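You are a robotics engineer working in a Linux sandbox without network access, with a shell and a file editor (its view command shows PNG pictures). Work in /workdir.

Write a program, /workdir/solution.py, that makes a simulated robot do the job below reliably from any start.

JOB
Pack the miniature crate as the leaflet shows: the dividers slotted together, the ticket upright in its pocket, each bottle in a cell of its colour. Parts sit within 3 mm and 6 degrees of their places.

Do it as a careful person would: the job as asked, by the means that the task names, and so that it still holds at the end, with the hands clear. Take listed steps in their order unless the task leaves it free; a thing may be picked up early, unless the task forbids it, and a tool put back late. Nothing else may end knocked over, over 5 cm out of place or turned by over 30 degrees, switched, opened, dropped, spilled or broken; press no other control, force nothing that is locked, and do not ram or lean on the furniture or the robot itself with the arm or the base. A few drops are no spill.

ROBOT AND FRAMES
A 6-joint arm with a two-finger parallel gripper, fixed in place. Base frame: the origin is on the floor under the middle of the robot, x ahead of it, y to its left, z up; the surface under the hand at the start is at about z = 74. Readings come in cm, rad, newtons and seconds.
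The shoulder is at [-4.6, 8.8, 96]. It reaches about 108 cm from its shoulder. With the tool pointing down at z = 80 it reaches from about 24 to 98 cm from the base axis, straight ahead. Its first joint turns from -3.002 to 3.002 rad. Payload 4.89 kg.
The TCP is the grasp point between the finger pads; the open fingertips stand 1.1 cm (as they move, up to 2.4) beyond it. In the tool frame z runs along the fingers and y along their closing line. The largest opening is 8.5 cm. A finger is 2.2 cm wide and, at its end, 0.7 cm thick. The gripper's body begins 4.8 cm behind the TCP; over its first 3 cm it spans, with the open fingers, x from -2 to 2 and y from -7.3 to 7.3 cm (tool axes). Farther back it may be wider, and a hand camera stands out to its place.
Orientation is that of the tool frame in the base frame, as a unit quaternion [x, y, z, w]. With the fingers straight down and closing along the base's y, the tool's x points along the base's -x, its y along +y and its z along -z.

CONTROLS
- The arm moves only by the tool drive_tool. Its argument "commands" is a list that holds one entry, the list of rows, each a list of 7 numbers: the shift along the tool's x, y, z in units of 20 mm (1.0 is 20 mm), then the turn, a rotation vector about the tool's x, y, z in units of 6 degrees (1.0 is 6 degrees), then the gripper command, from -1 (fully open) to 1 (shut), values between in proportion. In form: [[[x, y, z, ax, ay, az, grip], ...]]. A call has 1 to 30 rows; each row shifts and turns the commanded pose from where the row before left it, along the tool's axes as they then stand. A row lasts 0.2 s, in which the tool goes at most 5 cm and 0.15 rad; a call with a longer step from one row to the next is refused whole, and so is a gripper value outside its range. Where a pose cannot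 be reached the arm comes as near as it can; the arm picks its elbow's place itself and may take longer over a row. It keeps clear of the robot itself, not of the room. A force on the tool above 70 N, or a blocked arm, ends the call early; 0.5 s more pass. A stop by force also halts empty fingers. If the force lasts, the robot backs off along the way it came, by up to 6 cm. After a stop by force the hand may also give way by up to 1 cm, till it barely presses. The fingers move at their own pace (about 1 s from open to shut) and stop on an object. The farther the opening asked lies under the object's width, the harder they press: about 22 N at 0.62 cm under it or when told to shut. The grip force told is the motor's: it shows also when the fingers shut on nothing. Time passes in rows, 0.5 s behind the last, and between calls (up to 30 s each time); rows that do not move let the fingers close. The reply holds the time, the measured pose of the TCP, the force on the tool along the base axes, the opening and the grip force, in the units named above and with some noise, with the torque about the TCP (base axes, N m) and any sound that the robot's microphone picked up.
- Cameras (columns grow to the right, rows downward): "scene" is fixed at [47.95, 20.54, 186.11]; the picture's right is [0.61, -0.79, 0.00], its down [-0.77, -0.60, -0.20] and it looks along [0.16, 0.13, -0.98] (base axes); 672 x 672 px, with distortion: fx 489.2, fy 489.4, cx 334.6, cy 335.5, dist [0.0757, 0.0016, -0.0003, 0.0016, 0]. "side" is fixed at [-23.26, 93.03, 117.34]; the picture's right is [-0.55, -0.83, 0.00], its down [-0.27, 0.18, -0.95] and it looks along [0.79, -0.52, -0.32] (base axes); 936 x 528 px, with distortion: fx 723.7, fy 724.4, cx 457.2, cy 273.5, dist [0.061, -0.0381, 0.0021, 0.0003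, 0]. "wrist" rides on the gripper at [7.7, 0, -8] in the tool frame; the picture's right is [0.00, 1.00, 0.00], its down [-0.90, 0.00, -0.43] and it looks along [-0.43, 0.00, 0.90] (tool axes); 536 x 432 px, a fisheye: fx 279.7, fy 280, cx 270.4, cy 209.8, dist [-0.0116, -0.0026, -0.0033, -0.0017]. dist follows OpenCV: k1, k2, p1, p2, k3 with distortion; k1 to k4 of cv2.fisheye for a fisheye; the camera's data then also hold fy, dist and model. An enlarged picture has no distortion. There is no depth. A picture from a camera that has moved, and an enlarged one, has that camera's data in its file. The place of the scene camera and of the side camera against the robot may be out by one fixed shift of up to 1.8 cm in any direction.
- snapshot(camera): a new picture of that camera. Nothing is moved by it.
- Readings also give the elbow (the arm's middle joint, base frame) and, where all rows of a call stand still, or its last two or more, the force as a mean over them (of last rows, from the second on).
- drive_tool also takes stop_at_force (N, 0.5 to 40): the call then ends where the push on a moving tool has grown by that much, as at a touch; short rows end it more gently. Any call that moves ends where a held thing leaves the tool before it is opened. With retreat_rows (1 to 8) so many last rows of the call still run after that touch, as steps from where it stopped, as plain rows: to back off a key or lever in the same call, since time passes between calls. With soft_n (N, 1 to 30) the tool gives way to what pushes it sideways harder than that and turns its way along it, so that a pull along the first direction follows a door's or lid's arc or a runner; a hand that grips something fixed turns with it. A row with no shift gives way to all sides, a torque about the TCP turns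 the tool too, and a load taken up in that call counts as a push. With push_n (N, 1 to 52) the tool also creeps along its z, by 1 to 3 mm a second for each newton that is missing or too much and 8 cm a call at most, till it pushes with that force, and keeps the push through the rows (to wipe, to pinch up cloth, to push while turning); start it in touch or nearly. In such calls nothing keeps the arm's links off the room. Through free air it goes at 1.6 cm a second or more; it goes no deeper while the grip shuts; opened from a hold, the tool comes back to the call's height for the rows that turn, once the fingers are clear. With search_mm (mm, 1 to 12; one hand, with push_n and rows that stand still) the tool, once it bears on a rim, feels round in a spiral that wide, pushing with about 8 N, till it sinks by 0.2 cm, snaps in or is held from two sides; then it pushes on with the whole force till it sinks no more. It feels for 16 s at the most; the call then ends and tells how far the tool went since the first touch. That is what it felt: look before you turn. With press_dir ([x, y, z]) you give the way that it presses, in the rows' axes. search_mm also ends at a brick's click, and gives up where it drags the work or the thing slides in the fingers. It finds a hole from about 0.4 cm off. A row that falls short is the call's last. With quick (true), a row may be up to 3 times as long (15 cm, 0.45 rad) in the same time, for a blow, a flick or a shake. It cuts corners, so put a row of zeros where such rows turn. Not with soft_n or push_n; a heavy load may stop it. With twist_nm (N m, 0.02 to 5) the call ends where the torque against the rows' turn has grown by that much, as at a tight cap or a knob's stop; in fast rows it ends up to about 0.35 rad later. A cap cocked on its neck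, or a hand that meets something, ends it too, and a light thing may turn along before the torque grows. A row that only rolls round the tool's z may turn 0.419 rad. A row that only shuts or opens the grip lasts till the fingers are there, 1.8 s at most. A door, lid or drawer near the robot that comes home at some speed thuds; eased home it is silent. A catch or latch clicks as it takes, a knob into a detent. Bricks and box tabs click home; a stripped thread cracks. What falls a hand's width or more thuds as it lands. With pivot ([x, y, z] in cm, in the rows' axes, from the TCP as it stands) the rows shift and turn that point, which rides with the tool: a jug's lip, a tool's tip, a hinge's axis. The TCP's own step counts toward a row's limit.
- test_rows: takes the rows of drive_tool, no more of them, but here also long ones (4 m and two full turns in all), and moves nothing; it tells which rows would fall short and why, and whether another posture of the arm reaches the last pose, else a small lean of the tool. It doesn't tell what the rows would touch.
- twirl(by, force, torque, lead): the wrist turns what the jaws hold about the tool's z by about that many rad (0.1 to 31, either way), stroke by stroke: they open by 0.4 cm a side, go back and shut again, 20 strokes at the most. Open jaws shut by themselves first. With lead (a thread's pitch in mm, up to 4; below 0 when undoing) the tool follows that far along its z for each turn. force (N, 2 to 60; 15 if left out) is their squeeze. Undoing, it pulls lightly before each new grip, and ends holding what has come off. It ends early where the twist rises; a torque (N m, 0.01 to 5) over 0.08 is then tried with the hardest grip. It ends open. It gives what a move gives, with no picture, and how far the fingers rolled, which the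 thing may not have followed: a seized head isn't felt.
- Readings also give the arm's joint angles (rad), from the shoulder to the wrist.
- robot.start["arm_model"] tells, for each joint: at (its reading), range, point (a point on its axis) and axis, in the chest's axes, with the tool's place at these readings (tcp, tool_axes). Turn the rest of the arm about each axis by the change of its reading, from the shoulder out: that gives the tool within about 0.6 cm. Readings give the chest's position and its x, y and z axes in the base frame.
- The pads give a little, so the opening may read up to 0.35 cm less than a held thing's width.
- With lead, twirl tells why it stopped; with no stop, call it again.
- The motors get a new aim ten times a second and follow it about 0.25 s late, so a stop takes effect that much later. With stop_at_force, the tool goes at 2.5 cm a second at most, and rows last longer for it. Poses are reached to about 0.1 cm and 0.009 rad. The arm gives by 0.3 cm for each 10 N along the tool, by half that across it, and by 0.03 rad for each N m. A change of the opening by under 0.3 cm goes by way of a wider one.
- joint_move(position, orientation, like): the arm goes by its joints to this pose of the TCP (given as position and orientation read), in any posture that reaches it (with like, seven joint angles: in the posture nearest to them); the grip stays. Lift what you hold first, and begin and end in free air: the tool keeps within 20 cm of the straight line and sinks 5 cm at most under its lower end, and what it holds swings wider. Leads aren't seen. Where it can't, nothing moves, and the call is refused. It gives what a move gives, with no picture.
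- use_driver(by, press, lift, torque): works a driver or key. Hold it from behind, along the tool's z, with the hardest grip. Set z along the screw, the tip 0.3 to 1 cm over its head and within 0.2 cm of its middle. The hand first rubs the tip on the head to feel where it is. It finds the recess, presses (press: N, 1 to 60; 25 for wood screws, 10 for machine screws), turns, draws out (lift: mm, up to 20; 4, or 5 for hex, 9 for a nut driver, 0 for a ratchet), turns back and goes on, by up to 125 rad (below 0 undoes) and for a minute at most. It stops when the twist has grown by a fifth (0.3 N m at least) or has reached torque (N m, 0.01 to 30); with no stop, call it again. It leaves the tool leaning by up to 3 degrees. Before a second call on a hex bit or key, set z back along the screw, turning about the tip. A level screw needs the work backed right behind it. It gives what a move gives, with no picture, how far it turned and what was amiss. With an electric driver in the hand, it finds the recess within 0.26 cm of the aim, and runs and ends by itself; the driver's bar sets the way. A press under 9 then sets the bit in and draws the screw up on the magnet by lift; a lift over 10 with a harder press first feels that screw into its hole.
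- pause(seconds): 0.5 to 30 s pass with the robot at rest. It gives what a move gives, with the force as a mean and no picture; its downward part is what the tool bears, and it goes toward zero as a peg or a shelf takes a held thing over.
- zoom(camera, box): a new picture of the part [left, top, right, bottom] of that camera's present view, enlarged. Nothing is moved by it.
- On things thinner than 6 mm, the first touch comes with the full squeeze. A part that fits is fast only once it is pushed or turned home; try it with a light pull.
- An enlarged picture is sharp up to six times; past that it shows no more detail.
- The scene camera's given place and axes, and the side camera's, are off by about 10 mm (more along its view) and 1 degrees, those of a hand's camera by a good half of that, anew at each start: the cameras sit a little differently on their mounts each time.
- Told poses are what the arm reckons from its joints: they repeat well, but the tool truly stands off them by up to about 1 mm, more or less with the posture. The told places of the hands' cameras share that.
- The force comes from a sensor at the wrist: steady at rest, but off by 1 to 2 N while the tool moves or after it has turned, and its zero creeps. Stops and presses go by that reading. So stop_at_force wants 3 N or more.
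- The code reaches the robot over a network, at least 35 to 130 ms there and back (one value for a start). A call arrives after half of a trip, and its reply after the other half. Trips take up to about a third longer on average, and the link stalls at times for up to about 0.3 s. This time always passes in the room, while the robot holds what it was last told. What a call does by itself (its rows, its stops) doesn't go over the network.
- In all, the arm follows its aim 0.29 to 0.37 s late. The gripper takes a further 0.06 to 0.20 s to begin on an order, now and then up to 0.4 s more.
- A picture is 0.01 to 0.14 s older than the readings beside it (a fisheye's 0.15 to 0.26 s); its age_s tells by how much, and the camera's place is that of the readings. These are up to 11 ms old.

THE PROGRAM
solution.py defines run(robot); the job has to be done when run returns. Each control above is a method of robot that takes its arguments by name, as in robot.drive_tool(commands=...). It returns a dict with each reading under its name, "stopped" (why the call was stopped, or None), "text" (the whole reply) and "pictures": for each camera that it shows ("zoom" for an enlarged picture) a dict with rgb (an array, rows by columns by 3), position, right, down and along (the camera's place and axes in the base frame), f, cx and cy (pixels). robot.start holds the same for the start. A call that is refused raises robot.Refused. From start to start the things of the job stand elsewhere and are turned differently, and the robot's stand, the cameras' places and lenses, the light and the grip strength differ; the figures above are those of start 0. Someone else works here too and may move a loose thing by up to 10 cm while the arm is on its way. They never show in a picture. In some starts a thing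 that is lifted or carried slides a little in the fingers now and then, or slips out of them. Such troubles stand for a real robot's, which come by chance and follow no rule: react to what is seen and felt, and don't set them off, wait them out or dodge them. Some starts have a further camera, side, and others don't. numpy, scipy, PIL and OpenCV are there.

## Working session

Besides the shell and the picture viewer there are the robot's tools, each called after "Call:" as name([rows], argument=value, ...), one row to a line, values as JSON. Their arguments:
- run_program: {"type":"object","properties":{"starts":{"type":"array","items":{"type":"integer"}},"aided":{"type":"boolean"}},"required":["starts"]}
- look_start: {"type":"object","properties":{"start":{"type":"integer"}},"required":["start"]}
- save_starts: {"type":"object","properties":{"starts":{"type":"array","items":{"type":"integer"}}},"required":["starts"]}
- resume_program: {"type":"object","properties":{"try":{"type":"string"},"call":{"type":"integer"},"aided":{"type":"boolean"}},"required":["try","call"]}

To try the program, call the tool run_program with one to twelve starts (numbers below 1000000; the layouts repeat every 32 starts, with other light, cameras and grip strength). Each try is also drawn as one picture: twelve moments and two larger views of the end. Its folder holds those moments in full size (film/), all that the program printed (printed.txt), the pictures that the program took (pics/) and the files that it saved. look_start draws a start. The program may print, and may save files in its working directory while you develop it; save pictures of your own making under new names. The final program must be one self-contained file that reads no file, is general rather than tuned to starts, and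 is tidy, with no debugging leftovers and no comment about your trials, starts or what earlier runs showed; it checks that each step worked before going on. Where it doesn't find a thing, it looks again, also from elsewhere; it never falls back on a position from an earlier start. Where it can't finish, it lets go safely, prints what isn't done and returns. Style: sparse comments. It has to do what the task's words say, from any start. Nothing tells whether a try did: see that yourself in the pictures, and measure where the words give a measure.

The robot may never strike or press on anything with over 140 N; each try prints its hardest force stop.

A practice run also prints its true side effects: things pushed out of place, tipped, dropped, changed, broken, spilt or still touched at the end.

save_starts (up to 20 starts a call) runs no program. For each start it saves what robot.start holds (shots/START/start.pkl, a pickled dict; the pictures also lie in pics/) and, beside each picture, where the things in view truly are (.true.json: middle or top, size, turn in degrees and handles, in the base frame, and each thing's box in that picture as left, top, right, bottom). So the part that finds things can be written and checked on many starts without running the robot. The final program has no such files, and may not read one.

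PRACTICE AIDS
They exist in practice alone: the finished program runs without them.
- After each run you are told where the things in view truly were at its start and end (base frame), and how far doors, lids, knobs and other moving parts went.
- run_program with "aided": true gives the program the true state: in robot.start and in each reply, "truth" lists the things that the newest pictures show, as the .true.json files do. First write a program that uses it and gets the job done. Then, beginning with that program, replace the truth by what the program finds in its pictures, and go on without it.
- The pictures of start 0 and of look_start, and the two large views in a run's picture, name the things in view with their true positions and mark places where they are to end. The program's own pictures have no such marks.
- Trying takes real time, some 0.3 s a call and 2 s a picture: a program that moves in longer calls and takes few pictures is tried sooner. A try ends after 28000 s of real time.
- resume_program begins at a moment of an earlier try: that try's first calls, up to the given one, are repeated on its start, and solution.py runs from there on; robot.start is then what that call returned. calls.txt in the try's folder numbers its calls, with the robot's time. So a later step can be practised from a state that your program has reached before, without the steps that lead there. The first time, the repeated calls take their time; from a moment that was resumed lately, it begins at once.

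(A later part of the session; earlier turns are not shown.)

```bash
cd /workdir/dev; cat p4_job.py | head -330
```

```text
# Looking about, and moving among what has been seen

class Bench:
    def __init__(self, robot):
        self.robot = robot
        self.arm = Arm(robot)
        self.kin = self.arm.kin
        self.lenses = {name: View(robot.start["pictures"][name]) for name in ("scene", "wrist")}
        self.mount = self.arm.pose.inverse() * self.lenses["wrist"].told
        self.error = {name: np.zeros(6) for name in self.lenses}
        self.table = {}
        self.crate = self.rack = self.leaflet = None
        self.parts = [Part(LONG, 4, 0, PITCH / 2), Part(LONG, 5, 0, -PITCH / 2), Part(SHORT, 3, 0, 0, np.pi / 2),
                      Part(SHORT, 2, PITCH, 0, np.pi / 2), Part(SHORT, 1, -PITCH, 0, np.pi / 2), Part(TICKET, 0, 0, POCKET_Y)]
        self.bottles = []
        self.packed = {}
        self.load = self.held = None

    def camera(self, name):
        view = self.lenses[name]
        if name == "wrist":
            view.told = self.arm.pose * self.mount
        return view.corrected(self.error[name])

    def look(self, name="wrist", points=None, box=None):
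        """A picture, enlarged to the given points or box if there are any."""
        if points is not None:
            pixels = self.camera(name).project(points)
            box = np.r_[pixels.min(0) - 6, pixels.max(0) + 6]
        if box is None:
            picture = self.robot.snapshot(camera=name)["pictures"][name]
        else:
            size = np.array(self.lenses[name].rgb.shape[1::-1])
            half = np.maximum((np.array(box[2:]) - box[:2]) / 2, size[0] / 12)
            middle = np.clip((np.array(box[2:]) + box[:2]) / 2, 20, size - 20)
            box = np.r_[np.maximum(middle - half, 0), np.minimum(middle + half, size)]
            picture = self.robot.zoom(camera=name, box=[int(v) for v in box])["pictures"]["zoom"]
        table = self.table.get(name)
        if table is None and self.crate:
            table = self.table[name] = table_colour(View(picture), self.crate.p, 13, 30)
        if table is None:
            table = table_colour(View(picture), self.arm.pose.p, 0, 45)
        if table is None:
            raise Mishap("the table is not in view")
        #D
        self.log_picture(name, picture, table)
        #E
        view = Picture(picture, table, self.error[name])
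        view.hand = [self.arm.pose(piece) for piece in hand_pieces(self.arm.width)[:8]] if name == "wrist" else []
        return view

    #D
    def log_picture(self, name, picture, table):
        import pickle
        self.count = getattr(self, 'count', 0) + 1
        self.truth = self.robot.last.get('truth')
        pr = lambda p: None if p is None else (p.p, p.R)
        meta = dict(name=name, pic={k: v for k, v in picture.items()}, table=table, error=self.error[name].copy(),
                    tool=(self.arm.pose.p, self.arm.pose.R), width=self.arm.width, truth=self.truth, tag=getattr(self, 'tag', ''),
                    crate=pr(self.crate), rack=pr(self.rack), leaflet=pr(self.leaflet), held=pr(self.held), call=self.robot.calls,
                    parts=[(p.place, pr(p.pose)) for p in self.parts], bottles=[(b.colour, pr(b.pose)) for b in self.bottles], packed={k: b.colour for k, b in self.packed.items()})
        meta['pic']['rgb'] = None
        meta['sum'] = int(picture['rgb'].astype(np.int64).sum())
        pickle.dump(meta, open('meta_%03d.pkl' % self.count, 'wb'))
        dbg('  pic', self.count, name, meta['tag'], 'call', self.robot.calls)

    def log_truth(self, word, near):
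        things = self.truth.get('things') if isinstance(self.truth, dict) else self.truth
        for t in things or []:
            if word in t['name'] and np.linalg.norm(np.array(t['centre']) - near) < 2:
                dbg('    truth', t['name'], t['centre'], 'off', np.round(np.array(t['centre']) - near, 2), 'yaw', t['yaw'], 'tilt', t['tilt'])
    #E

    def obstacles(self, without=None):
        things = [thing for thing in [*self.parts, *self.bottles, *self.packed.values()]
                  if thing.pose and thing is not without and thing is not self.load]
        fixed = [(self.crate, CRATE_SKIN), (self.rack, RACK_SKIN), (self.leaflet, LEAFLET_SKIN)]
        return np.concatenate([np.zeros((0, 3))] + [thing.pose(thing.skin) for thing in things]
                              + [pose(skin) for pose, skin in fixed if pose])

    def aloft(self, pose):
        """The pose, raised till the hand and its load pass over standing bottles."""
        points = [*hand_pieces(self.arm.opening)] + ([self.held(self.load.skin)] if self.load else [])
        for _ in range(2):
            lowest = self.kin.eased(pose)(np.concatenate(points))[:, 2].min()
            pose = pose.shifted(max(0.0, CARRY_HEIGHT - lowest) * UP)
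        return self.kin.eased(pose)

    def travel(self, goal, rest=2):
        """Up, across (round the leaflet if need be) and down to the goal."""
        arm, obstacles = self.arm, self.obstacles()
        start, end = self.aloft(arm.aim), self.aloft(goal)
        if self.load:
            dip = CARRY_HEIGHT - min((pose * self.held)(self.load.skin)[:, 2].min() for pose in arm.path([end], 4.0, start))
            start, end = (self.kin.eased(pose.shifted(max(0.0, dip) * UP)) for pose in (start, end))
        routes = [[end]]
        for back in (6, 14, 24):
            a, b = (pose.shifted(back * unit(at_height(self.kin.foot - pose.p, 0))) for pose in (start, end))
            routes += [[a, end], [b, end], [a, b, end]]
        room = lambda legs: min(clearance(pose, arm.opening, obstacles) for pose in arm.path(legs, 4.0, start))
        legs = next((legs for legs in routes if room(legs) > 0.9), None) or max(routes, key=room)
        dbg('route', routes.index(legs), round(room(legs), 2))
        legs = [start] * int(start.p[2] > arm.aim.p[2] + 0.2) + legs + [self.kin.eased(goal)] * int(end.p[2] > goal.p[2] + 0.2)
        arm.move(*legs, step=3.0 if self.load else 4.5, rest=rest)

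    def view_from(self, eye, yaws, lean=0.0):
        """Brings the hand camera to a point, facing whichever of the yaws takes the least turn of the wrist."""
        poses = [self.kin.eased(Pose(eye - tool(yaw, lean) @ HAND_CAMERA, tool(yaw, lean))) for yaw in np.atleast_1d(yaws)]
        roll = self.kin.solve(self.arm.aim)[1]
        self.arm.opening = FULL_OPEN
        self.travel(min(poses, key=lambda pose: abs(self.kin.solve(pose)[1] - roll) + 9 * (not self.kin.reaches(pose))))

    def lookouts(self):
        """Pictures of the table from both cameras, with the arm in one place after another."""
        yield self.look("scene")
        home = bearing((self.crate or self.arm.pose).p - self.kin.foot)
        for radius, turn in ((42, -0.9), (62, -0.6), (42, -0.2), (66, -0.2), (62, 0.2), (62, 0.55), (42, 0.8)):
            self.view_from(at_height(self.kin.foot + radius * heading(home + turn), TABLE + 40), home + turn)
            yield self.look("scene")
            yield self.look("wrist")

    def locate_crate(self):
        self.tag = 'crate'
        for view in self.lookouts():
            crate = find_crate(view, self.kin.foot + [35, 0, 0], 110)
            if crate:
                self.crate = crate if crate.R[:, 1] @ crate.p > 0 else crate * standing(0, 0, 0, np.pi)
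                if self.calibrate(view):
                    return
                self.crate, self.table, self.error["wrist"] = None, {}, np.zeros(6)
        raise Trouble("the crate was not found")

    def calibrate(self, first):
        """Finds the crate's exact place and how the cameras truly sit, from several views of its rim."""
        rough, flat = self.crate, np.array([3, 3, 0, 0, 0, 0.2])
        self.view_from(rough([0, -3, 32]), rough.yaw + np.pi / 2)
        view = self.look()
        crate = find_crate(view, rough.p, 25)
        if not crate:
            return False
        crate = standing(*crate.p, rough.yaw + wrap(crate.yaw - rough.yaw, np.pi))
        self.crate = Fit([view], [(CRATE, "dark")], crate, flat, (1.5, 0.8, 0.5), crate_edges).pose
        views = []
        for turn, rise, aside in ((0, 27, 0), (0, 18, -7), (0, 18, 7), (1, 18, 0), (-1, 18, 0)):
            yaw = self.crate.yaw + np.pi / 2 * (1 + turn)
            self.view_from(self.crate([aside, 0, RIM + rise]) - heading(yaw) * (CRATE_HALF[1 - abs(turn)] - 2.8), yaw)
            views.append(self.look(points=self.crate(CRATE[1::2] * [1.2, 1.25, 1])))
            fit = Fit(views, [(CRATE, "dark")], self.crate, flat, (1.5, 0.8, 0.4, 0.2, 0.12), crate_edges,
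                      np.array([0.5, 0.5, 1.0, 0.01, 0.01, 0.01]), self.error["wrist"])
            self.crate, self.error["wrist"] = fit.pose, fit.error
            dbg('calib', np.round(self.crate.p, 3), np.degrees(self.crate.yaw), np.round(fit.error, 4).tolist(), fit.support)
        if fit.support < 0.6:
            return False
        self.front = self.crate
        dbg('pocket', views[0].corrected(fit.error).share("table", self.crate(POCKET_LIP)))
        if views[0].corrected(fit.error).share("table", self.crate(POCKET_LIP)) > 0.7:
            self.crate = self.crate * standing(0, 0, 0, np.pi)
        if not first.hand:
            mine = Fit([first], [(CRATE, "dark")], rough, flat, (1.2, 0.8)).pose
            turn = rot(wrap(self.crate.yaw - mine.yaw, np.pi) * UP)
            error = first.told.inverse() * Pose(self.crate.p, turn) * Pose(-mine.p) * first.told
            self.error["scene"] = np.r_[error.p, turn_of(error.R)]
            dbg('scene error', self.error['scene'].round(3))
        return True

    def read_plan(self):
        self.tag = 'leaflet'
        for x, y, z, lean in ((4, 7, 31, 0.15), (14, 5, 30, 0.2), (-8, 5, 30, 0.2), (0, -6, 26, 0.6), (25, -20, 36, 0.6), (-25, -20, 36, 0.6)):
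            self.view_from(self.front([x, y, z]), self.front.yaw + np.pi / 2, lean)
            for name in ("wrist", "scene"):
                for patch in colourful_patch(self.look(name)):
                    reading = read_leaflet(self.look(name, box=patch), self.crate)
                    if reading and all(reading[0].count(colour) == 4 for colour in COLOURS):
                        plan, self.leaflet = reading
                        dbg('plan', plan, (self.front.inverse() * self.leaflet).p.round(1), np.degrees(self.leaflet.yaw))
                        return plan
        raise Trouble("the leaflet could not be read")

    def locate_rack(self):
        self.tag = 'rack'
        racked = [part for part in self.parts if part.place == "rack"]
        for view in self.lookouts():
            centre = find_wood(view, self.crate)
            if centre is not None:
                yaw = bearing(centre - self.kin.foot)
                self.view_from(at_height(centre, TABLE + 30) - heading(yaw) * 9, yaw)
                rack = find_rack(self.look(points=at_height(centre, TABLE) + lathe([(0, 18), (7, 18)])), centre, racked)
                if rack:
                    self.rack = rack
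                    for part in racked:
                        part.pose = rack * part.slot
                    return
        raise Trouble("the rack was not found")

    def notice_bottles(self, view):
        """Brings the list of loose bottles up to date with a picture, and returns those that it shows."""
        seen = []
        for found in find_bottles(view, self.crate):
            if self.leaflet and np.linalg.norm(self.leaflet(LEAFLET_SKIN) - found.middle, axis=1).min() < 1.5:
                continue
            known = [bottle for bottle in self.bottles if bottle.colour == found.colour and bottle not in seen
                     and flat_distance(bottle.middle, found.middle) < 3]
            if known:
                known[0].pose = found.pose
            else:
                self.bottles.append(found)
            seen.append(known[0] if known else found)
        for bottle in [bottle for bottle in self.bottles if bottle not in seen]:
            if view.share("table", bottle.pose(lathe([(z, 0.6) for z in (6.5, 8, 9.5)], 6))) > 0.8:
                self.bottles.remove(bottle)
        dbg('bottles seen', len(seen), 'known', len(self.bottles), 'packed', len(self.packed))
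        return seen

    def survey(self):
        self.tag = 'survey'
        self.notice_bottles(self.look("scene", points=self.front(box((-30, 58), (-26, 36), (0, 10)))))

    def refit_crate(self, view, cover=()):
        keep = lambda view, pose, points, tint: crate_edges(view, pose, points, tint) & ~hidden(view, points, cover)
        fit = Fit([view], [(CRATE, "dark")], self.crate, np.array([0.2, 0.2, 0, 0, 0, 0.02]), (0.4, 0.2, 0.12), keep)
        dbg('crate refit', fit.shift.round(3), round(fit.support, 2), len(fit.marks))
        if fit.support > 0.5:
            self.crate = fit.pose

    def look_into_crate(self):
        self.view_from(self.crate([0, 0, RIM + 20]), self.crate.yaw + np.arange(4) * np.pi / 2, -0.2)
        view = self.look(points=self.crate(CRATE * [1.2, 1.3, 1.8]))
        self.refit_crate(view, [bottle.pose(np.r_[BODY, CAP]) for bottle in self.packed.values()])
        return view


# Handling

class Job(Bench):
    def take(self, thing, grip, opening):
        """From above the thing: straddles it, grips it and checks the grip."""
        arm, grasp = self.arm, thing.pose * grip
        above = self.kin.eased(grasp.shifted(3.6 * UP))
        arm.opening = opening
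        arm.move(above, step=2.5, rest=1)
        blocked = arm.move(grasp, step=0.5, touch=6) and arm.pose.p[2] > grasp.p[2] + 0.3
        if blocked or not thing.widths[0] < arm.fingers(0) < thing.widths[1]:
            arm.fingers(opening)
            arm.move(above, step=1.5)
            raise Mishap(f"the fingers missed the {thing.name}")
        self.load, self.held = thing, arm.pose.inverse() * thing.pose
        arm.least_width = thing.widths[0] / 2

    def bring(self, pose, **options):
        """Moves the held thing to a pose."""
        return self.arm.move(pose * self.held.inverse(), **options)

    def gap(self, seat):
        return (self.arm.pose * self.held).p[2] - seat.p[2]

    def let_go(self, opening):
        self.load.pose = self.arm.pose * self.held
        self.load = self.held = None
        self.arm.fingers(opening)
        self.arm.move(self.kin.eased(self.arm.aim.shifted(4 * UP)), step=1.5, free=False)

    def insist(self, step, *things):
        """Makes attempts at a step until one ends without a mishap."""
        for _ in range(10):
            try:
                return step(*things)
            except Mishap as mishap:
                print(f"Trying again: {mishap}.")
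                dbg('MISHAP', mishap, 'call', self.robot.calls)
                if isinstance(mishap, Slipped):
                    self.lose()
                elif self.load:
                    self.put_aside()
        raise Trouble("too many attempts went wrong")

    def lose(self):
        thing, self.load, self.held = self.load, None, None
        if isinstance(thing, Bottle):
            self.bottles.append(thing)
            self.unsure = True

    def put_aside(self):
        thing = self.load
        if isinstance(thing, Part):
            slot = thing.source
            self.travel(slot.shifted(3 * UP) * self.held.inverse())
            self.bring(slot, step=0.3, touch=5)
            self.let_go(1.6)
        else:
            self.travel(thing.source.shifted(2 * UP) * self.held.inverse())
            self.bring(thing.source, step=0.3, touch=5)
            self.let_go(3.4)
            self.bottles.append(thing)

    # Dividers and ticket

    def plate_grips(self, plate):
        """Grips on the top edge in the plate's frame, the firmest first."""
        depths = (2.1,) if plate is TICKET else (3.0, 2.2, 1.5)
        for lean in np.radians([0, -10, 10, -20, 20, -30, -40, -50]):
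            for depth, flip in itertools.product(depths, (0, np.pi)):
                R = tool(flip, lean)
                tip = depth - 1.1 * abs(np.sin(lean))
                x = -1.55 * R[0, 0] if plate is TICKET else np.sign(R[0, 2]) * tip * abs(np.tan(lean)) * (0.5 if plate is LONG else 1)
                yield abs(lean) + 0.1 * (lean > 0) - 0.15 * depth, Pose(np.array([x, 0, -tip]) - fingertip(0) * R[:, 2], R)

    def plan_plate(self, part):
        """The best grip and seat (a divider fits either way round) that are within reach and clear of all else."""
        obstacles, seat = self.obstacles(part), self.crate * part.seat
        seats = [seat] if part.plate is TICKET else [seat, seat * standing(0, 0, 0, np.pi)]
        roll = self.kin.solve(self.arm.aim)[1]
        options = []
        for (cost, grip), seat, tilt in itertools.product(self.plate_grips(part.plate), seats, (0, 0.07, -0.07, 0.14, -0.14, 0.24, -0.24)):
            tilted = Pose([0, 0, -1], rot([tilt, 0, 0])) * Pose([0, 0, 1]) * grip
            a, b = part.pose * tilted, seat * grip
            if self.kin.reaches(a, a.shifted(1.5 * UP), b, b.shifted(7 * UP)):
                turns = abs(self.kin.solve(a)[1] - self.kin.solve(b)[1]) + 0.5 * abs(self.kin.solve(a)[1] - roll)
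                options.append((cost + 8 * abs(tilt) + 0.03 * turns, grip, tilted, seat))
        for _, grip, tilted, seat in sorted(options, key=lambda option: option[0]):
            if min(clearance(part.pose * tilted, 2.0, obstacles), clearance(seat * grip, 1.2, obstacles)) > 0.12:
                dbg('plan', part.name, grip.p.round(2), 'lean', np.degrees(np.arccos(-grip.R[2, 2])).round(), 'tilt', turn_of(grip.R.T @ tilted.R).round(2), 'clear', clearance(part.pose * tilted, 2.0, obstacles), clearance(seat * grip, 1.2, obstacles))
                return grip, tilted, self.crate.inverse() * seat
        raise Trouble(f"the {part.name} is out of reach")

    def see_in_rack(self, part, grip):
        """Looks at a plate from above and corrects its pose; tells whether it is there."""
        plate = part.plate
        self.arm.opening = 6.0
```

```bash
cd /workdir/dev; cat p4_job.py | tail -n +331; cat tools.py build.py mk.py
```

```text
        self.travel(part.pose * grip)
        self.tag = plate.name + ' hover'
        view = self.look(points=part.pose(plate.corners * [1 + 3.5 / plate.length, 15, 1]))
        showing = plate.upper(plate.height - (RACK_TOP - RACK_FLOOR) * (plate is TICKET))
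        fit = Fit([view], showing, part.pose, np.array([1.0, 0.6, 0.03, 0.02, 0, 0.04]), (1.0, 0.8, 0.6, 0.3, 0.15), in_sight)
        dbg('plate', plate.name, np.round(fit.shift, 3), round(fit.support, 2), np.round(fit.pose.p, 2), np.degrees(fit.pose.yaw))
        self.log_truth(plate.name, fit.pose([0, 0, -plate.height / 2]))
        if fit.support > 0.55:
            part.pose = standing(*fit.pose([0, 0, -plate.height + 1])[:2], fit.pose.p[2], fit.pose.yaw)
        return fit.support > 0.55

    def check_held_plate(self, seat):
        """One picture of the held plate and the crate together, so that the camera's errors cancel."""
        plate = self.load.plate
        pose = self.aloft(seat * self.held.inverse())
        eye = self.crate.inverse()(pose(HAND_CAMERA))[:2]
        self.travel(pose.shifted(self.crate.R[:, :2] @ (np.clip(eye, 3 - CRATE_HALF, CRATE_HALF - 3) - eye)))
        expected = self.arm.pose * self.held
        self.tag = plate.name + ' check'
        view = self.look(points=np.r_[self.crate(CRATE * [1.1, 1.15, 1]), expected(plate.corners * [1.1, 1, 0.5])])
        fit = Fit([view], plate.upper(plate.height), expected, np.array([0.15, 0.05, 0.1, 0.01, 0.003, 0.01]), (0.6, 0.3, 0.15, 0.1), in_sight)
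        dbg('held', plate.name, fit.shift.round(3), round(fit.support, 2))
        self.log_truth(plate.name, fit.pose([0, 0, -plate.height / 2]))
        if fit.support < 0.4:
            raise Mishap(f"the {plate.name} has turned in the fingers")
        self.held = self.arm.pose.inverse() * fit.pose
        self.refit_crate(view, [fit.pose(plate.corners)])

    def feel(self, seat, zero):
        """The force on the held plate in the seat's axes, and its moment about the middle of the lower edge."""
        force, torque = np.split(self.arm.wrench - zero, 2)
        middle = (self.arm.pose * self.held)([0, 0, -self.load.plate.height])
        return force @ seat.R, (torque + np.cross(self.arm.pose.p - middle, force)) @ seat.R[:, 1]

    def feel_way_in(self, seat, mouth, inside):
        """Lowers the plate in small steps, giving way wherever it catches. mouth and inside are heights over
        the seat: of the first edge that it can meet, and where it is guided. Returns the corrected seat."""
        arm, height = self.arm, mouth + 0.8
        self.bring(seat.shifted(height * UP), step=1.0, rest=3)
        zero, offset, catches = arm.wrench, np.zeros(3), 0
        while height > inside:
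            height -= 0.14
            self.bring(seat * Pose(offset + height * UP), rest=2, free=False)
            force, moment = self.feel(seat, zero)
            dbg('   feel', round(height, 2), offset.round(2), force.round(1), round(moment, 1), (seat.inverse() * arm.pose * self.held).p.round(2))
            if force[2] < 1.5:
                if np.linalg.norm(force) < 0.8:
                    arm.trust_reading()
                offset[:2] += 0.025 * np.sign(force[:2]) * np.maximum(abs(force[:2]) - 0.8, 0)
                continue
            catches += 1
            if catches > 9:
                raise Mishap(f"the {self.load.name} does not enter")
            height += 0.3
            self.bring(seat * Pose(offset + height * UP), rest=1, free=False)
            if self.load.plate is TICKET:
                side = np.sign(moment + 1e-3) if catches == 1 else side
                offset[0] = side * 0.13 * ((catches + 1) // 2) * (-1) ** (catches + 1)
            elif abs(force[1]) > 0.4 * force[2] + 0.3:
                offset[1] += 0.1 * np.sign(force[1])
            elif abs(moment) > 2.5 * force[2]:
                offset[0] += 0.1 * np.sign(moment)
            else:
                offset[1] = 0.15 * ((catches + 1) // 2) * (-1) ** catches
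            self.bring(seat * Pose(offset + height * UP), rest=1)
        return seat * Pose(offset)

    def seated(self, part, view):
        seat = self.crate * part.seat
        top_edge = lambda view, pose, points, tint: (pose.inverse()(points)[:, 2] > -0.1) & in_sight(view, pose, points, tint)
        fit = Fit([view], part.plate.upper(0.5), seat, np.array([0.1, 0.15, 0.3, 0, 0.04, 0.01]), (0.4, 0.2, 0.1), top_edge)
        shows = view.share(part.plate.tint, fit.pose(box(span(0.3, part.plate.length - 0.3) - part.plate.length / 2, (0,), (0,))))
        dbg('seated', part.name, fit.shift.round(3), round(fit.support, 2), round(shows, 2))
        self.log_truth(part.name, seat([0, 0, -part.plate.height / 2]))
        return shows > 0.7 and fit.support > 0.3 and abs(fit.shift[2]) < 0.35 and abs(fit.shift[4]) < 0.05

    def fit_plate(self, part):
        plate = part.plate
        grip, tilted, _ = self.plan_plate(part)
        if not self.see_in_rack(part, tilted):
            self.locate_rack()
            if not self.see_in_rack(part, self.plan_plate(part)[1]):
                raise Trouble(f"the {part.name} is not in the rack")
        grip, tilted, seat = self.plan_plate(part)
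        if np.linalg.norm(turn_of(self.arm.aim.R.T @ (part.pose * tilted).R)) > 0.6:
            self.travel(self.aloft(part.pose * tilted))
        self.take(part, tilted, 2.0)
        part.source = part.pose
        self.held = grip.inverse()
        self.arm.move(self.kin.eased(self.arm.aim.shifted(2.0 * UP)), step=0.7, free=False)
        self.check_held_plate(self.crate * seat)
        seat = self.crate * seat
        if plate is TICKET:
            clear_of_rim = seat * Pose([0, -0.3, RIM - POCKET_FLOOR + 1.2])
            self.bring(clear_of_rim.shifted(2 * UP))
            if self.bring(clear_of_rim.shifted(-1.6 * UP), step=0.3, touch=4):
                raise Mishap("the ticket met the rim")
            seat = self.feel_way_in(seat * Pose([0, -0.04, 0]), POCKET_TOP - POCKET_FLOOR, 1.5)
        else:
            self.bring(seat.shifted(8 * UP))
            seat = self.feel_way_in(seat, (RIM if plate is LONG else GRID_TOP - 0.2) - FLOOR, RIM - FLOOR - 0.9)
        self.bring(seat.shifted(-0.1 * UP), step=0.3, touch=6)
        dbg('gap', self.gap(seat))
        self.let_go(1.2)
        self.tag = plate.name + ' placed'
        if not self.seated(part, self.look_into_crate()):
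            dbg('NOT SEATED')
            print('NOT SEATED', part.name)
        part.pose, part.place = self.crate * part.seat, "crate"

    # Bottles

    def cap_grip(self, yaw, lean):
        R = tool(yaw, lean)
        return Pose(np.array([0, 0, BOTTLE_H - 1.1]) - (fingertip(2 * CAP_R) - 1.0) * R[:, 2], R)

    def best_grip(self, foot, leans, opening, obstacles):
        """The cap grip on a bottle standing here that is in reach, has room and needs the least lean and turn."""
        roll, options = self.kin.solve(self.arm.aim)[1], []
        for lean, yaw in itertools.product(leans, self.crate.yaw + np.arange(24) * np.pi / 12):
            grip = self.cap_grip(yaw, lean)
            pose = Pose(foot) * grip
            if self.kin.reaches(pose, pose.shifted(3 * UP)):
                options.append((abs(lean) + 0.15 * (lean > 0) + 0.04 * abs(self.kin.solve(pose)[1] - roll), lean, grip))
        best = (np.inf, None, None)
        for cost, lean, grip in sorted(options, key=lambda option: option[0]):
            if cost < best[0]:
                pose = Pose(foot) * grip
                room = min(clearance(self.kin.eased(pose.shifted(rise * UP)), opening, obstacles) for rise in (0, 5))
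                if room > 0.05:
                    best = min(best, (cost + 0.5 * max(0, 1 - room) ** 2, lean, grip), key=lambda option: option[0])
        return best[1:]

    def choose_bottle(self, colour):
        wanted = lambda: [bottle for bottle in self.bottles if bottle.colour == colour]
        if not wanted():
            self.survey()
        if not wanted():
            for view in self.lookouts():
                self.notice_bottles(view)
                if wanted():
                    break
            else:
                raise Trouble(f"no {colour} bottle was found")
        return min(wanted(), key=lambda bottle: flat_distance(bottle.middle, self.crate.p) + 30 * bottle.failures)

    def pick_bottle(self, bottle):
        leans = np.radians([0, -8, 8, -16, 16, -24, 24, -32, -40, -46, -52])
        for _ in range(3):
            lean, grip = self.best_grip(bottle.pose.p, leans, 3.6, self.obstacles(bottle))
            if not grip:
                raise Mishap(f"no grip on the {bottle.name} is within reach")
            hover = self.aloft(Pose(bottle.pose.p) * grip).shifted(2.5 * UP)
            self.arm.opening = 6.0
            self.travel(hover)
            expected = bottle.pose.p
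            self.tag = 'bottle hover'
            view = self.look(points=expected + lathe([(0, 9), (10, 7)]))
            if bottle not in self.notice_bottles(view):
                if bottle in self.bottles:
                    self.bottles.remove(bottle)
                self.notice_bottles(self.look())
                raise Mishap(f"the {bottle.name} is not where it was")
            if flat_distance(bottle.pose.p, expected) < 2:
                break
        fit = Fit([view], bottle.pieces, bottle.pose, np.array([1, 1, 0, 0, 0, 0]), (0.6, 0.3, 0.15), bottle_edges)
        dbg('fit', round(bottle.score, 2), np.round(fit.shift[:2], 2), round(fit.support, 2), 'moved', (fit.pose.p - expected).round(1), 'lean', np.degrees(lean))
        self.log_truth(bottle.colour, fit.pose([0, 0, 4.9]))
        bottle.pose = Pose(fit.pose.p)
        lean, grip = self.best_grip(bottle.pose.p, leans, 3.6, self.obstacles(bottle))
        if not grip:
            raise Mishap(f"no grip on the {bottle.name} is within reach")
        if np.linalg.norm(turn_of(hover.R.T @ grip.R)) > 0.3:
            self.travel(self.aloft(bottle.pose * grip))
        self.take(bottle, grip, 3.6)
        bottle.source = bottle.pose
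        self.bottles.remove(bottle)
        return lean

    def check_held_bottle(self):
        expected = self.arm.pose * self.held
        expected = Pose(expected.p, expected.R @ rot(bearing(expected.R.T @ self.arm.pose.R[:, 1]) * UP))
        self.tag = 'bottle check'
        view = self.look(points=expected(np.r_[BODY, CAP] * [1.6, 1.6, 1.1]))
        fit = Fit([view], self.load.pieces, expected, np.array([0.05, 0.3, 0.3, 0.04, 0.005, 0]), (0.8, 0.5, 0.3, 0.15), bottle_edges)
        dbg('held', self.load.name, fit.shift.round(3), round(fit.support, 2))
        self.log_truth(self.load.colour, fit.pose([0, 0, 4.9]))
        if fit.support > 0.45:
            self.held = self.arm.pose.inverse() * fit.pose * expected.inverse() * self.arm.pose * self.held

    def fill_cell(self, cell, colour):
        arm = self.arm
        bottle = self.choose_bottle(colour)
        bottle.failures += 1
        lean = self.pick_bottle(bottle)
        foot = self.crate(CELLS[cell])
        _, grip = self.best_grip(foot, [lean], 2.7, self.obstacles())
        if not grip:
            raise Mishap("the hand has no room at the cell")
        seat = standing(*foot, bearing(grip.R[:, 1]) - bearing(self.held.inverse().R[:, 1]))
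        self.travel(self.aloft(seat * self.held.inverse()))
        self.check_held_bottle()
        for attempt, offset in enumerate(((0, 0), (0.25, 0), (-0.25, 0), (0, 0.25), (0, -0.25))):
            aim = seat.shifted(self.crate.R[:, :2] @ offset)
            self.bring(aim.shifted(7.3 * UP), step=1.5, rest=1)
            self.bring(aim.shifted(-0.1 * UP), step=0.45, touch=6)
            dbg('gap', self.gap(seat))
            if self.gap(seat) < 1.2:
                break
        else:
            raise Mishap(f"the {bottle.name} does not enter its cell")
        self.let_go(2.7)
        bottle.pose = Pose(foot)
        self.packed[cell] = bottle
        arm.opening = 6.0
        arm.move(self.kin.eased(arm.aim.shifted(3 * UP)), rest=2)
        self.tag = 'bottle placed'
        view = self.look(points=self.crate(CRATE * [1.1, 1.2, 1.8]))
        self.log_truth(bottle.colour, bottle.middle)
        if not cap_shows(view, bottle.pose):
            print('CAP NOT SEEN', cell)
            dbg('CAP NOT SEEN', cell)

    def run(self):
        self.locate_crate()
        plan = self.read_plan()
        self.locate_rack()
        self.survey()
        for part in self.parts:
            self.insist(self.fit_plate, part)
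        for cell, colour in enumerate(plan):
            self.insist(self.fill_cell, cell, colour)
        self.tag = 'final'
        view = self.look_into_crate()
        print('caps', [int(cap_shows(view, Pose(self.crate(cell)))) for cell in CELLS])


#D
class Counted:
    def __init__(self, robot):
        self.inner, self.calls, self.last = robot, 0, robot.start
        self.start, self.Refused = robot.start, robot.Refused

    def __getattr__(self, name):
        def call(**options):
            self.calls += 1
            self.last = getattr(self.inner, name)(**options)
            return self.last
        return call
#E


def run(robot):
    #D
    robot = Counted(robot)
    #E
    try:
        Job(robot).run()
    except Exception:
        import traceback
        print(traceback.format_exc()[-900:])
import pickle,glob,json,os,time,sys
for f in ('p1_base','p2_shapes','p3_vision'): exec(open(f'/workdir/dev/{f}.py').read())
_idx={}
def dbg(*a): print(*a)
def rundir(n):
    if isinstance(n,tuple): return f'/workdir/runs/{n[0]:03d}_start{n[1]}'
    return glob.glob(f'/workdir/runs/{int(n):03d}_*')[0]
def meta(run,n):
    d=rundir(run); f=glob.glob(f'{d}/**/meta_{n:03d}.pkl',recursive=True)[0]
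    return pickle.load(open(f,'rb'))
def metas(run):
    return [(int(f[-7:-4]),pickle.load(open(f,'rb'))) for f in sorted(glob.glob(f'{rundir(run)}/**/meta_*.pkl',recursive=True))]
def pic(run,n,error=None):
    d=rundir(run); m=meta(run,n)
    if d not in _idx:
        c=f'/workdir/v/idx_{os.path.basename(d)}.pkl'
        if not os.path.exists(c):
            pickle.dump({int(cv2.imread(f).astype(np.int64).sum()):f for f in glob.glob(d+'/pics/*.png')},open(c,'wb'))
        _idx[d]=pickle.load(open(c,'rb'))
    p=dict(m['pic']); p['rgb']=cv2.imread(_idx[d][m['sum']])[...,::-1].copy()
    v=Picture(p,m['table'],m['error'] if error is None else error); v.meta=m; v.tool=Pose(*m['tool']); v.crate=Pose(*m['crate']) if m['crate'] else None
    v.hand=[v.tool(p) for p in hand_pieces(m['width'])[:8]] if m['name']=='wrist' else []
    return v
def maskim(v):
    im=np.zeros_like(v.rgb)+60
    for k,c in dict(table=(120,120,100),dark=(0,0,0),wood=(150,80,30),white=(255,255,255),red=(255,0,0),blue=(0,60,255),gold=(255,170,0),ticket=(150,255,0)).items(): im[v.mask(k)>0]=c
    return im
def sheet(ims,name,cols=4,size=440):
    out=[]
    for im in ims:
        s=size/max(im.shape[:2]); im=cv2.resize(im,None,fx=s,fy=s,interpolation=cv2.INTER_AREA)
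        c=np.zeros((size,size,3),np.uint8); c[:im.shape[0],:im.shape[1]]=im[:size,:size]; out.append(c)
    while len(out)%cols: out.append(out[0]*0)
    cv2.imwrite(f'/workdir/v/{name}.png',np.vstack([np.hstack(out[i:i+cols]) for i in range(0,len(out),cols)])[...,::-1])
def draw(v,pts,im=None,col=(0,255,255),r=1):
    im=v.rgb.copy() if im is None else im
    for u in v.project(pts): cv2.circle(im,(int(round(u[0]*8)),int(round(u[1]*8))),r*8,col,-1,cv2.LINE_AA,3)
    return im
def label(im,t):
    im=im.copy(); cv2.putText(im,str(t),(6,24),0,0.7,(255,0,255),2); return im
import sys,re
src=''.join(open(f'/workdir/dev/{f}.py').read() for f in ('p1_base','p2_shapes','p3_vision','p4_job'))
if 'final' in sys.argv:
    src=re.sub(r'(?ms)^ *#D\n.*?^ *#E\n','',src)
    src=re.sub(r'(?m)^ *(dbg\(|self\.tag = |self\.log_truth\().*\n','',src)
    src=re.sub(r'\n{4,}','\n\n\n',src)
    src=re.sub(r'\n\n\n(    +\S)',r'\n\n\1',src)
open('/workdir/solution.py','w').write(src)
compile(src,'solution.py','exec')
print(len(src.splitlines()),'lines')
import sys
src=''.join(open(f'/workdir/dev/{f}.py').read() for f in ('p1_base','p2_shapes','p3_vision'))+open(sys.argv[1]).read()
open('/workdir/solution.py','w').write(src); compile(src,'s','exec')
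```

```bash
cd /workdir/runs; ls 010_start4 | grep -v meta; cut -c1-260 010_start4/log.txt | grep -v '^   feel' | awk 'NR>20' | grep -v '^move.*F \[.*\] w 0.[23].* t [0-9.]*  *HELD' | head -170
```

```text
calls.txt
film
film.png
log.txt
pics
printed.txt
solution.py
route 0 3.0
move [41.9  64.92 89.35] miss [-0.02  0.01  0.03] [-0.001 -0.002 -0.   ] F [  0.2   1.5  -0.7 -23.    1.    3. ] w 8.51 0.0 t 21.1   
  pic 7 wrist crate call 13
calib [40.648 66.161 74.   ] -45.047766507269564 [0.4389, -0.0758, 0.1384, 0.0018, 0.0059, -0.0061] 0.965962441314554
pocket 0.0
scene error [-2.431e+00  5.480e-01 -2.130e-01  0.000e+00  1.000e-03  3.000e-03]
route 0 3.0
move [54.66 74.5  98.24] miss [ 0.07 -0.08 -0.08] [0.001 0.001 0.001] F [ -0.5  -0.8  -0.4   5.  -14.   -7. ] w 8.51 0.1 t 25.2   
  pic 8 wrist leaflet call 15
  pic 9 wrist leaflet call 16
  pic 10 scene leaflet call 17
  pic 11 scene leaflet call 18
  pic 12 scene leaflet call 19
route 0 3.0
move [60.54 66.24 97.69] miss [-0.   -0.01  0.01] [-0.001  0.003  0.001] F [  0.   -0.2  -0.2   3.  -12.   -4. ] w 8.51 0.0 t 27.9   
  pic 13 wrist leaflet call 21
  pic 14 wrist leaflet call 22
  pic 15 scene leaflet call 23
  pic 16 scene leaflet call 24
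plan ['red', 'blue', 'white', 'red', 'blue', 'white', 'red', 'blue', 'white', 'red', 'blue', 'white'] [ 9.5 23.4  4.2] -45.26086797298623
  pic 17 scene rack call 25
route 0 3.0
move [20.81 87.7  96.  ] miss [0.03 0.06 0.06] [-0.    -0.007  0.003] F [-0.5 -1.9  0.4 24.  -8.  -6. ] w 8.51 0.2 t 32.1   
  pic 18 wrist rack call 27
rack score 0.9338817632821442 [20.4  88.43  5.53] 316.58146874413603
  pic 19 scene survey call 28
bottles seen 9 known 9 packed 0
plan long divider [ 0.33  0.   -0.4 ] lean 20.0 tilt [0. 0. 0.] clear 0.36196526921902805 1.1059319733216997
route 0 3.0
move [24.76 92.56 80.2 ] miss [-0.    0.09  1.71] [-0.009  0.008 -0.001] F [ -1.4   0.8  27.  -18.   11.    4. ] w 6.4 7.0 t 38.8    HELD long divider [-1.16 -0.18  4.16] tilt 0 z [74.6, 80.6]
MISHAP the arm fell short call 29
plan long divider [ 0.33  0.   -0.4 ] lean 20.0 tilt [0. 0. 0.] clear 0.36196526921902805 1.1059319733216997
route 0 3.0
move [24.76 92.56 80.2 ] miss [-0.05  0.02  1.33] [ 0.004  0.    -0.009] F [ -4.4  -1.4  49.6 -51.   27.    2. ] w 7.39 19.0 t 40.9    HELD long divider [-0.93  0.03  3.84] tilt 0 z [74.6, 80.6]
  pic 20 wrist long divider hover call 31
plate long divider [-0.106 -0.048  0.    -0.021  0.    -0.004] 0.95 [24.41 92.82 80.6 ] -43.622027138232696
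    truth long divider [24.4, 92.9, 77.6] off [ 0.03  0.12 -0.  ] yaw -44.0 tilt 0
plan long divider [ 0.33  0.   -0.4 ] lean 20.0 tilt [0. 0. 0.] clear 0.33073374183483484 1.1059319733216997
move [24.58 92.52 83.8 ] miss [ 0.04 -0.12 -2.63] [ 0.009 -0.006  0.001] F [ 0.2  0.8 -0.4 -4.   3.   5. ] w 2.01 0.0 t 43.0   
MISHAP the arm fell short call 32
plan long divider [ 0.33  0.   -0.4 ] lean 20.0 tilt [0. 0. 0.] clear 0.33073374183483484 1.1059319733216997
route 0 3.0
move [24.58 92.52 80.2 ] miss [-0.31 -0.17  1.29] [0.016 0.003 0.008] F [ -5.3  -2.2  23.6 -68.   61.    1. ] w 6.63 10.7 t 45.8    HELD long divider [-1.14  0.49  3.72] tilt 0 z [74.6, 80.6]
  pic 21 wrist long divider hover call 34
plate long divider [ 0.     0.162 -0.    -0.003  0.    -0.   ] 0.96 [24.45 92.86 80.6 ] -43.630296564283995
    truth long divider [24.4, 92.8, 77.6] off [-0.04 -0.06 -0.  ] yaw -44.0 tilt 0
plan long divider [ 0.33  0.   -0.4 ] lean 20.0 tilt [0. 0. 0.] clear 0.33097968266025024 1.1059319733216997
move [24.68 92.62 83.8 ] miss [ 0.17  0.12 -0.97] [-0.008 -0.004  0.003] F [-0.4  1.1 -1.1 -4.  -1.   5. ] w 1.95 0.2 t 47.2   
move [24.68 92.62 80.2 ] miss [ 0.04  0.11 -0.24] [-0.008 -0.004  0.003] F [ 0.3 -0.4  1.   6.   2.   0. ] w 1.95 0.1 t 49.1  6 
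fingers 0 -> 0.26 21.5 F [ 0.2 -0.1  0.9  0.  -8.  -3. ] t 50.4   HELD long divider [-0.47  0.02  2.34] tilt 1 z [74.6, 80.6]
route 0 3.0
  pic 22 wrist long divider check call 40
held long divider [-0.098  0.009  0.022  0.002 -0.    -0.002] 0.98
    truth long divider [42.2, 67.7, 88.3] off [ 0.12 -0.02  0.19] yaw -45.0 tilt 0
crate refit [-0.044 -0.038  0.     0.     0.     0.001] 0.84 76
move [42.34 67.3  79.88] miss [ 0.02 -0.05  0.01] [-0.004 -0.001  0.003] F [-0.1 -0.3  0.7  2.  -4.   0. ] w 0.26 21.2 t 80.4  6  HELD long divider [-0.44 -0.01  2.28] tilt 0 z [74.5, 80.6]
gap -0.08990309078836844
fingers 1.2 -> 1.19 0.1 F [-0.1 -0.4  0.5  4.  -7.  -2. ] t 82.0  
move [42.34 67.3  83.88] miss [ 0.   -0.05 -0.02] [-0.004 -0.001  0.003] F [-0.4 -0.5 -0.1  5.  -7.  -3. ] w 1.19 0.1 t 83.7   
route 0 3.0
move [44.8  61.95 89.98] miss [ 0.06 -0.02  0.08] [0.001 0.001 0.003] F [-0.1 -0.6 -0.1  2.  -3.  -1. ] w 8.51 0.1 t 85.4   
  pic 23 wrist long divider placed call 60
crate refit [0.048 0.004 0.    0.    0.    0.001] 0.9 167
seated long divider [ 0.02  -0.002 -0.115  0.    -0.007 -0.004] 1.0 0.99
    truth long divider [42.1, 67.5, 77.4] off [ 0.03 -0.09  0.  ] yaw -45.0 tilt 0
plan long divider [ 0.56  0.   -0.48] lean 40.0 tilt [0. 0. 0.] clear 1.1313855387537077 0.30000000000000293
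route 0 3.0
move [27.68 95.31 80.12] miss [-0.04 -0.05 -0.02] [-0.     0.001 -0.001] F [ -0.5  -1.1   0.5  14.   -7.  -15. ] w 6.04 0.0 t 89.3   
  pic 24 wrist long divider hover call 62
plate long divider [ 0.003  0.185 -0.    -0.004  0.    -0.001] 0.88 [27.4  95.82 80.6 ] -43.48779677178989
    truth long divider [27.4, 95.8, 77.6] off [ 0.01 -0.01  0.  ] yaw -44.0 tilt 0
plan long divider [ 0.56  0.   -0.48] lean 40.0 tilt [0. 0. 0.] clear 1.130677189944254 0.30000000000000293
move [27.79 95.42 83.72] miss [-0.03  0.03 -0.02] [ 0.    -0.001 -0.003] F [ -0.4  -0.9   0.6   4.   -8.  -11. ] w 2.05 0.0 t 90.7   
move [27.79 95.42 80.12] miss [ 0.01 -0.01 -0.  ] [ 0.     0.001 -0.002] F [ 0.2  0.   0.6 -3.   0.   3. ] w 2.05 0.1 t 93.0  6 
fingers 0 -> 0.26 21.3 F [ 0.2 -0.   0.5 -7.   1.   7. ] t 94.5   HELD long divider [-1.19  0.01  2.29] tilt 0 z [74.6, 80.6]
route 0 3.0
  pic 25 wrist long divider check call 68
held long divider [-0.001  0.028 -0.006 -0.001 -0.     0.003] 1.0
    truth long divider [39.2, 64.7, 88.3] off [-0.03  0.04 -0.01] yaw -45.0 tilt 0
crate refit [-0.03  -0.014  0.     0.     0.    -0.   ] 0.74 74
move [39.53 64.28 79.83] miss [-0.01  0.    0.08] [-0.     0.     0.001] F [-0.2 -0.1  2.5  6.   6.   0. ] w 0.26 21.3 t 124.3  6  HELD long divider [-1.16 -0.    2.3 ] tilt 0 z [74.4, 80.4]
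gap -0.016691714905078925
fingers 1.2 -> 1.19 0.0 F [ 0.1 -0.1  0.2  2.   8.  -2. ] t 126.0  
move [39.53 64.28 83.83] miss [-0.01 -0.04  0.02] [-0.001 -0.001  0.001] F [ 0.1 -0.5 -1.   9.   8.  -7. ] w 1.19 0.1 t 127.7   
route 0 3.0
move [44.81 61.94 89.98] miss [-0.06 -0.02  0.03] [ 0.001 -0.003  0.006] F [  0.4   0.7  -1.3 -16.    8.    1. ] w 8.51 0.1 t 130.2   
  pic 26 wrist long divider placed call 88
crate refit [-0.025  0.005  0.     0.     0.    -0.001] 0.87 162
seated long divider [-0.028 -0.03  -0.107  0.     0.007 -0.004] 0.97 0.93
    truth long divider [39.1, 64.7, 77.4] off [-0.03 -0.02  0.  ] yaw -45.0 tilt 0
plan short divider [-0.08  0.   -0.48] lean 10.0 tilt [0. 0. 0.] clear 0.6291421845485994 0.38042633097259104
route 0 3.0
move [21.71 89.94 80.12] miss [-0.19 -0.07  0.66] [0.007 0.001 0.002] F [ -4.1  -3.1  21.4 -43.   22.    3. ] w 6.67 5.7 t 134.1    HELD short divider [-0.77  1.65  3.08] tilt 1 z [74.6, 80.6]
  pic 27 wrist short divider hover call 90
plate short divider [-0.01   0.477 -0.004  0.023  0.    -0.005] 1.0 [22.09 90.23 80.6 ] -43.67818626302728
    truth short divider [23.0, 91.0, 77.6] off [0.86 0.72 0.  ] yaw -44.0 tilt 1
plan short divider [-0.08  0.   -0.48] lean 10.0 tilt [0. 0. 0.] clear 0.6198214954719115 0.38042633097259104
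move [22.11 90.37 83.72] miss [ 0.07  0.03 -0.55] [-0.005 -0.004 -0.004] F [  0.3   0.7  -1.4 -10.    8.   -1. ] w 2.05 0.1 t 135.6   
move [22.11 90.37 80.12] miss [0.1  0.09 2.97] [-0.007 -0.004 -0.004] F [-0.4  0.7  1.8 -7.  -8.   2. ] w 2.01 0.0 t 136.8 stopped in row 3: the force on the tool changed by as much as was aske 6 
fingers 2.0 -> 2.01 0.0 F [-0.8  0.8  2.2 -2.  -3.   4. ] t 137.6  
move [22.11 90.37 83.72] miss [ 0.09 -0.04 -0.14] [-0.005 -0.004 -0.004] F [-0.2 -0.5  0.2  8.  -3.  -1. ] w 2.01 0.1 t 138.5   
MISHAP the fingers missed the short divider call 94
plan short divider [-0.08  0.   -0.48] lean 10.0 tilt [0. 0. 0.] clear 0.6198214954719115 0.38042633097259104
route 0 3.0
move [22.11 90.37 80.12] miss [-0.03  0.04  0.04] [-0.002  0.003 -0.003] F [-0.1  0.6  0.3 -4.  -4.   2. ] w 6.01 0.0 t 140.4   
  pic 28 wrist short divider hover call 96
plate short divider [ 1.331 -2.051  0.003  0.011  0.    -0.007] 0.21 [21.72 87.91 80.6 ] -44.09318750795125
    truth short divider [20.7, 88.6, 77.6] off [-1.04  0.66  0.  ] yaw -44.0 tilt 4
  pic 29 scene rack call 97
route 0 3.0
move [18.51 87.09 96.  ] miss [ 0.01 -0.02  0.02] [-0.001 -0.001  0.002] F [ -0.9  -2.    1.3  24.  -13.   -9. ] w 8.48 0.1 t 146.1   
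  pic 30 wrist rack call 99
rack score 0.9626595077008359 [22.25 89.88  5.51] 315.8366236104659
plan short divider [-0.08  0.   -0.48] lean 10.0 tilt [0. 0. 0.] clear 0.6291421845485994 0.38042633097259104
route 0 3.0
move [23.59 91.37 80.12] miss [-0.3  -0.22  1.39] [0.021 0.001 0.001] F [ -4.9  -3.5  25.9 -85.   61.    2. ] w 6.6 11.8 t 152.3    HELD short divider [-0.73  0.34  3.84] tilt 0 z [74.6, 80.6]
  pic 31 wrist short divider hover call 101
plate short divider [-0.128 -0.102  0.001 -0.016  0.     0.001] 0.94 [23.48 91.33 80.6 ] -44.12148757078434
    truth short divider [23.5, 91.3, 77.6] off [ 0.05  0.01 -0.  ] yaw -44.0 tilt 0
plan short divider [-0.08  0.   -0.48] lean 10.0 tilt [0. 0. 0.] clear 0.6081996855902512 0.38042633097259104
move [23.37 91.33 83.72] miss [ 0.16  0.15 -0.98] [-0.013 -0.003  0.001] F [ 0.1  0.2  0.  -1.   0.   0. ] w 2.01 0.0 t 153.8   
move [23.37 91.33 80.12] miss [ 0.   -0.02 -0.33] [-0.002  0.001  0.002] F [ 0.1  0.   1.3 -1.   1.   2. ] w 2.01 0.0 t 155.7  6 
fingers 0 -> 0.26 21.0 F [0.3 0.2 0.7 3.  0.  2. ] t 156.9   HELD short divider [-0.39 -0.03  2.17] tilt 0 z [74.6, 80.6]
route 0 3.0
  pic 32 wrist short divider check call 107
held short divider [ 0.059  0.041 -0.007  0.005 -0.    -0.003] 0.94
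    truth short divider [42.3, 67.9, 88.4] off [-0.07 -0.06  0.33] yaw 45.0 tilt 0
crate refit [0.028 0.018 0.    0.    0.    0.   ] 0.97 136
move [40.54 66.03 79.83] miss [0.03 0.01 0.05] [-0.001 -0.002 -0.001] F [-0.7 -0.4 -0.1  7.  -9.  -2. ] w 0.26 21.4 t 194.3  6  HELD short divider [-0.44  0.03  2.14] tilt 0 z [74.6, 80.7]
gap -0.05000212227240297
fingers 1.2 -> 1.19 0.1 F [-0.5 -0.4  0.1  5.  -7.  -4. ] t 196.0  
move [40.54 66.03 83.83] miss [0.03 0.02 0.1 ] [-0.001 -0.002 -0.001] F [-0.7  0.  -0.9 -3.  -9.  -3. ] w 1.19 0.0 t 197.7   
route 0 3.0
move [44.83 70.37 89.98] miss [0.01 0.04 0.  ] [0.001 0.002 0.001] F [-0.5 -0.2  0.4  4.  -8.  -2. ] w 8.51 0.2 t 199.4   
  pic 33 wrist short divider placed call 133
crate refit [-0.002 -0.006  0.     0.     0.    -0.001] 0.76 141
seated short divider [-0.012 -0.022 -0.061  0.     0.003 -0.001] 1.0 1.0
    truth short divider [40.6, 66.1, 77.4] off [-0.01 -0.06  0.  ] yaw 45.0 tilt 0
plan short divider [ 0.    0.   -0.63] lean 0.0 tilt [0. 0. 0.] clear 0.8824317698574342 0.7995481637146269
route 0 3.0
move [20.86 88.44 79.97] miss [-0.27 -0.26  1.3 ] [-0.026 -0.005  0.002] F [ -4.9  -7.1  25.5 -56.   42.   -2. ] w 6.77 13.3 t 203.9    HELD short divider [-0.27 -0.4   3.66] tilt 0 z [74.6, 80.6]
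  pic 34 wrist short divider hover call 135
plate short divider [-0.392 -0.114 -0.009  0.035  0.    -0.002] 0.74 [20.5  88.63 80.59] -44.288975608430995
    truth short divider [20.6, 88.6, 77.6] off [ 0.03 -0.11  0.01] yaw -44.0 tilt 0
plan short divider [ 0.    0.   -0.63] lean 0.0 tilt [0. 0. 0.] clear 0.8738471755768424 0.7995481637146269
move [20.62 88.76 83.56] miss [ 0.2   0.18 -0.82] [0.012 0.002 0.002] F [ -0.7  -1.6   0.3  17.  -12.  -11. ] w 2.05 0.1 t 205.3   
move [20.62 88.76 79.96] miss [ 0.04  0.05 -0.23] [0.012 0.002 0.002] F [ 0.1  0.5  0.1 -9.   1.   3. ] w 2.05 0.1 t 207.4  6 
fingers 0 -> 0.26 21.9 F [-0.6  0.4  0.1 -8.  -7.   4. ] t 208.7   HELD short divider [ 0.17 -0.01  2.11] tilt 0 z [74.6, 80.6]
route 0 3.0
  pic 35 wrist short divider check call 141
held short divider [ 0.006 -0.052 -0.004 -0.003 -0.    -0.005] 0.96
    truth short divider [46.4, 66.0, 88.4] off [ 0.01 -0.09  0.26] yaw -135.0 tilt 1
crate refit [-0.012  0.01   0.     0.     0.     0.   ] 0.97 150
move [43.55 63.24 79.67] miss [ 0.04  0.01 -0.02] [-0.001  0.001  0.003] F [-0.4  0.6  0.3 -9.  -8.   2. ] w 0.26 21.6 t 246.4  6  HELD short divider [0.1  0.03 2.15] tilt 0 z [74.5, 80.5]
gap -0.12253271642600794
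fingers 1.2 -> 1.19 0.1 F [ -0.3   0.   -0.    4.  -10.    2. ] t 247.5  
move [43.55 63.24 83.67] miss [ 0.   -0.03 -0.05] [-0.002 -0.001  0.003] F [ 0.1  0.  -0.4  1.   3.  -3. ] w 1.19 0.0 t 249.3   
route 0 3.0
move [44.82 70.38 89.98] miss [ 0.02 -0.06 -0.04] [-0.002 -0.001 -0.002] F [ -0.8  -0.7   1.   11.  -10.    0. ] w 8.51 0.1 t 250.9   
  pic 36 wrist short divider placed call 167
crate refit [ 0.014 -0.019  0.     0.     0.     0.   ] 0.78 146
seated short divider [-0.015 -0.047 -0.072  0.     0.    -0.001] 1.0 1.0
    truth short divider [43.5, 63.2, 77.4] off [-0.   -0.05  0.  ] yaw -135.0 tilt 0
plan short divider [ 0.    0.   -0.63] lean 0.0 tilt [0. 0. 0.] clear 0.2824317698574257 0.7925139215552632
route 0 3.0
move [18.07 85.57 79.97] miss [-0.04  0.01  0.11] [-0.002  0.001 -0.   ] F [ -3.7  -6.6  16.7  21.  -10.   -2. ] w 6.77 3.4 t 255.5   
  pic 37 wrist short divider hover call 169
plate short divider [-2.017e+00  6.260e-01  2.000e-03 -1.000e-03  0.000e+00 -0.000e+00] 0.04 [17.06 87.43 80.6 ] -44.169328533362815
  pic 38 scene rack call 170
route 0 3.0
```

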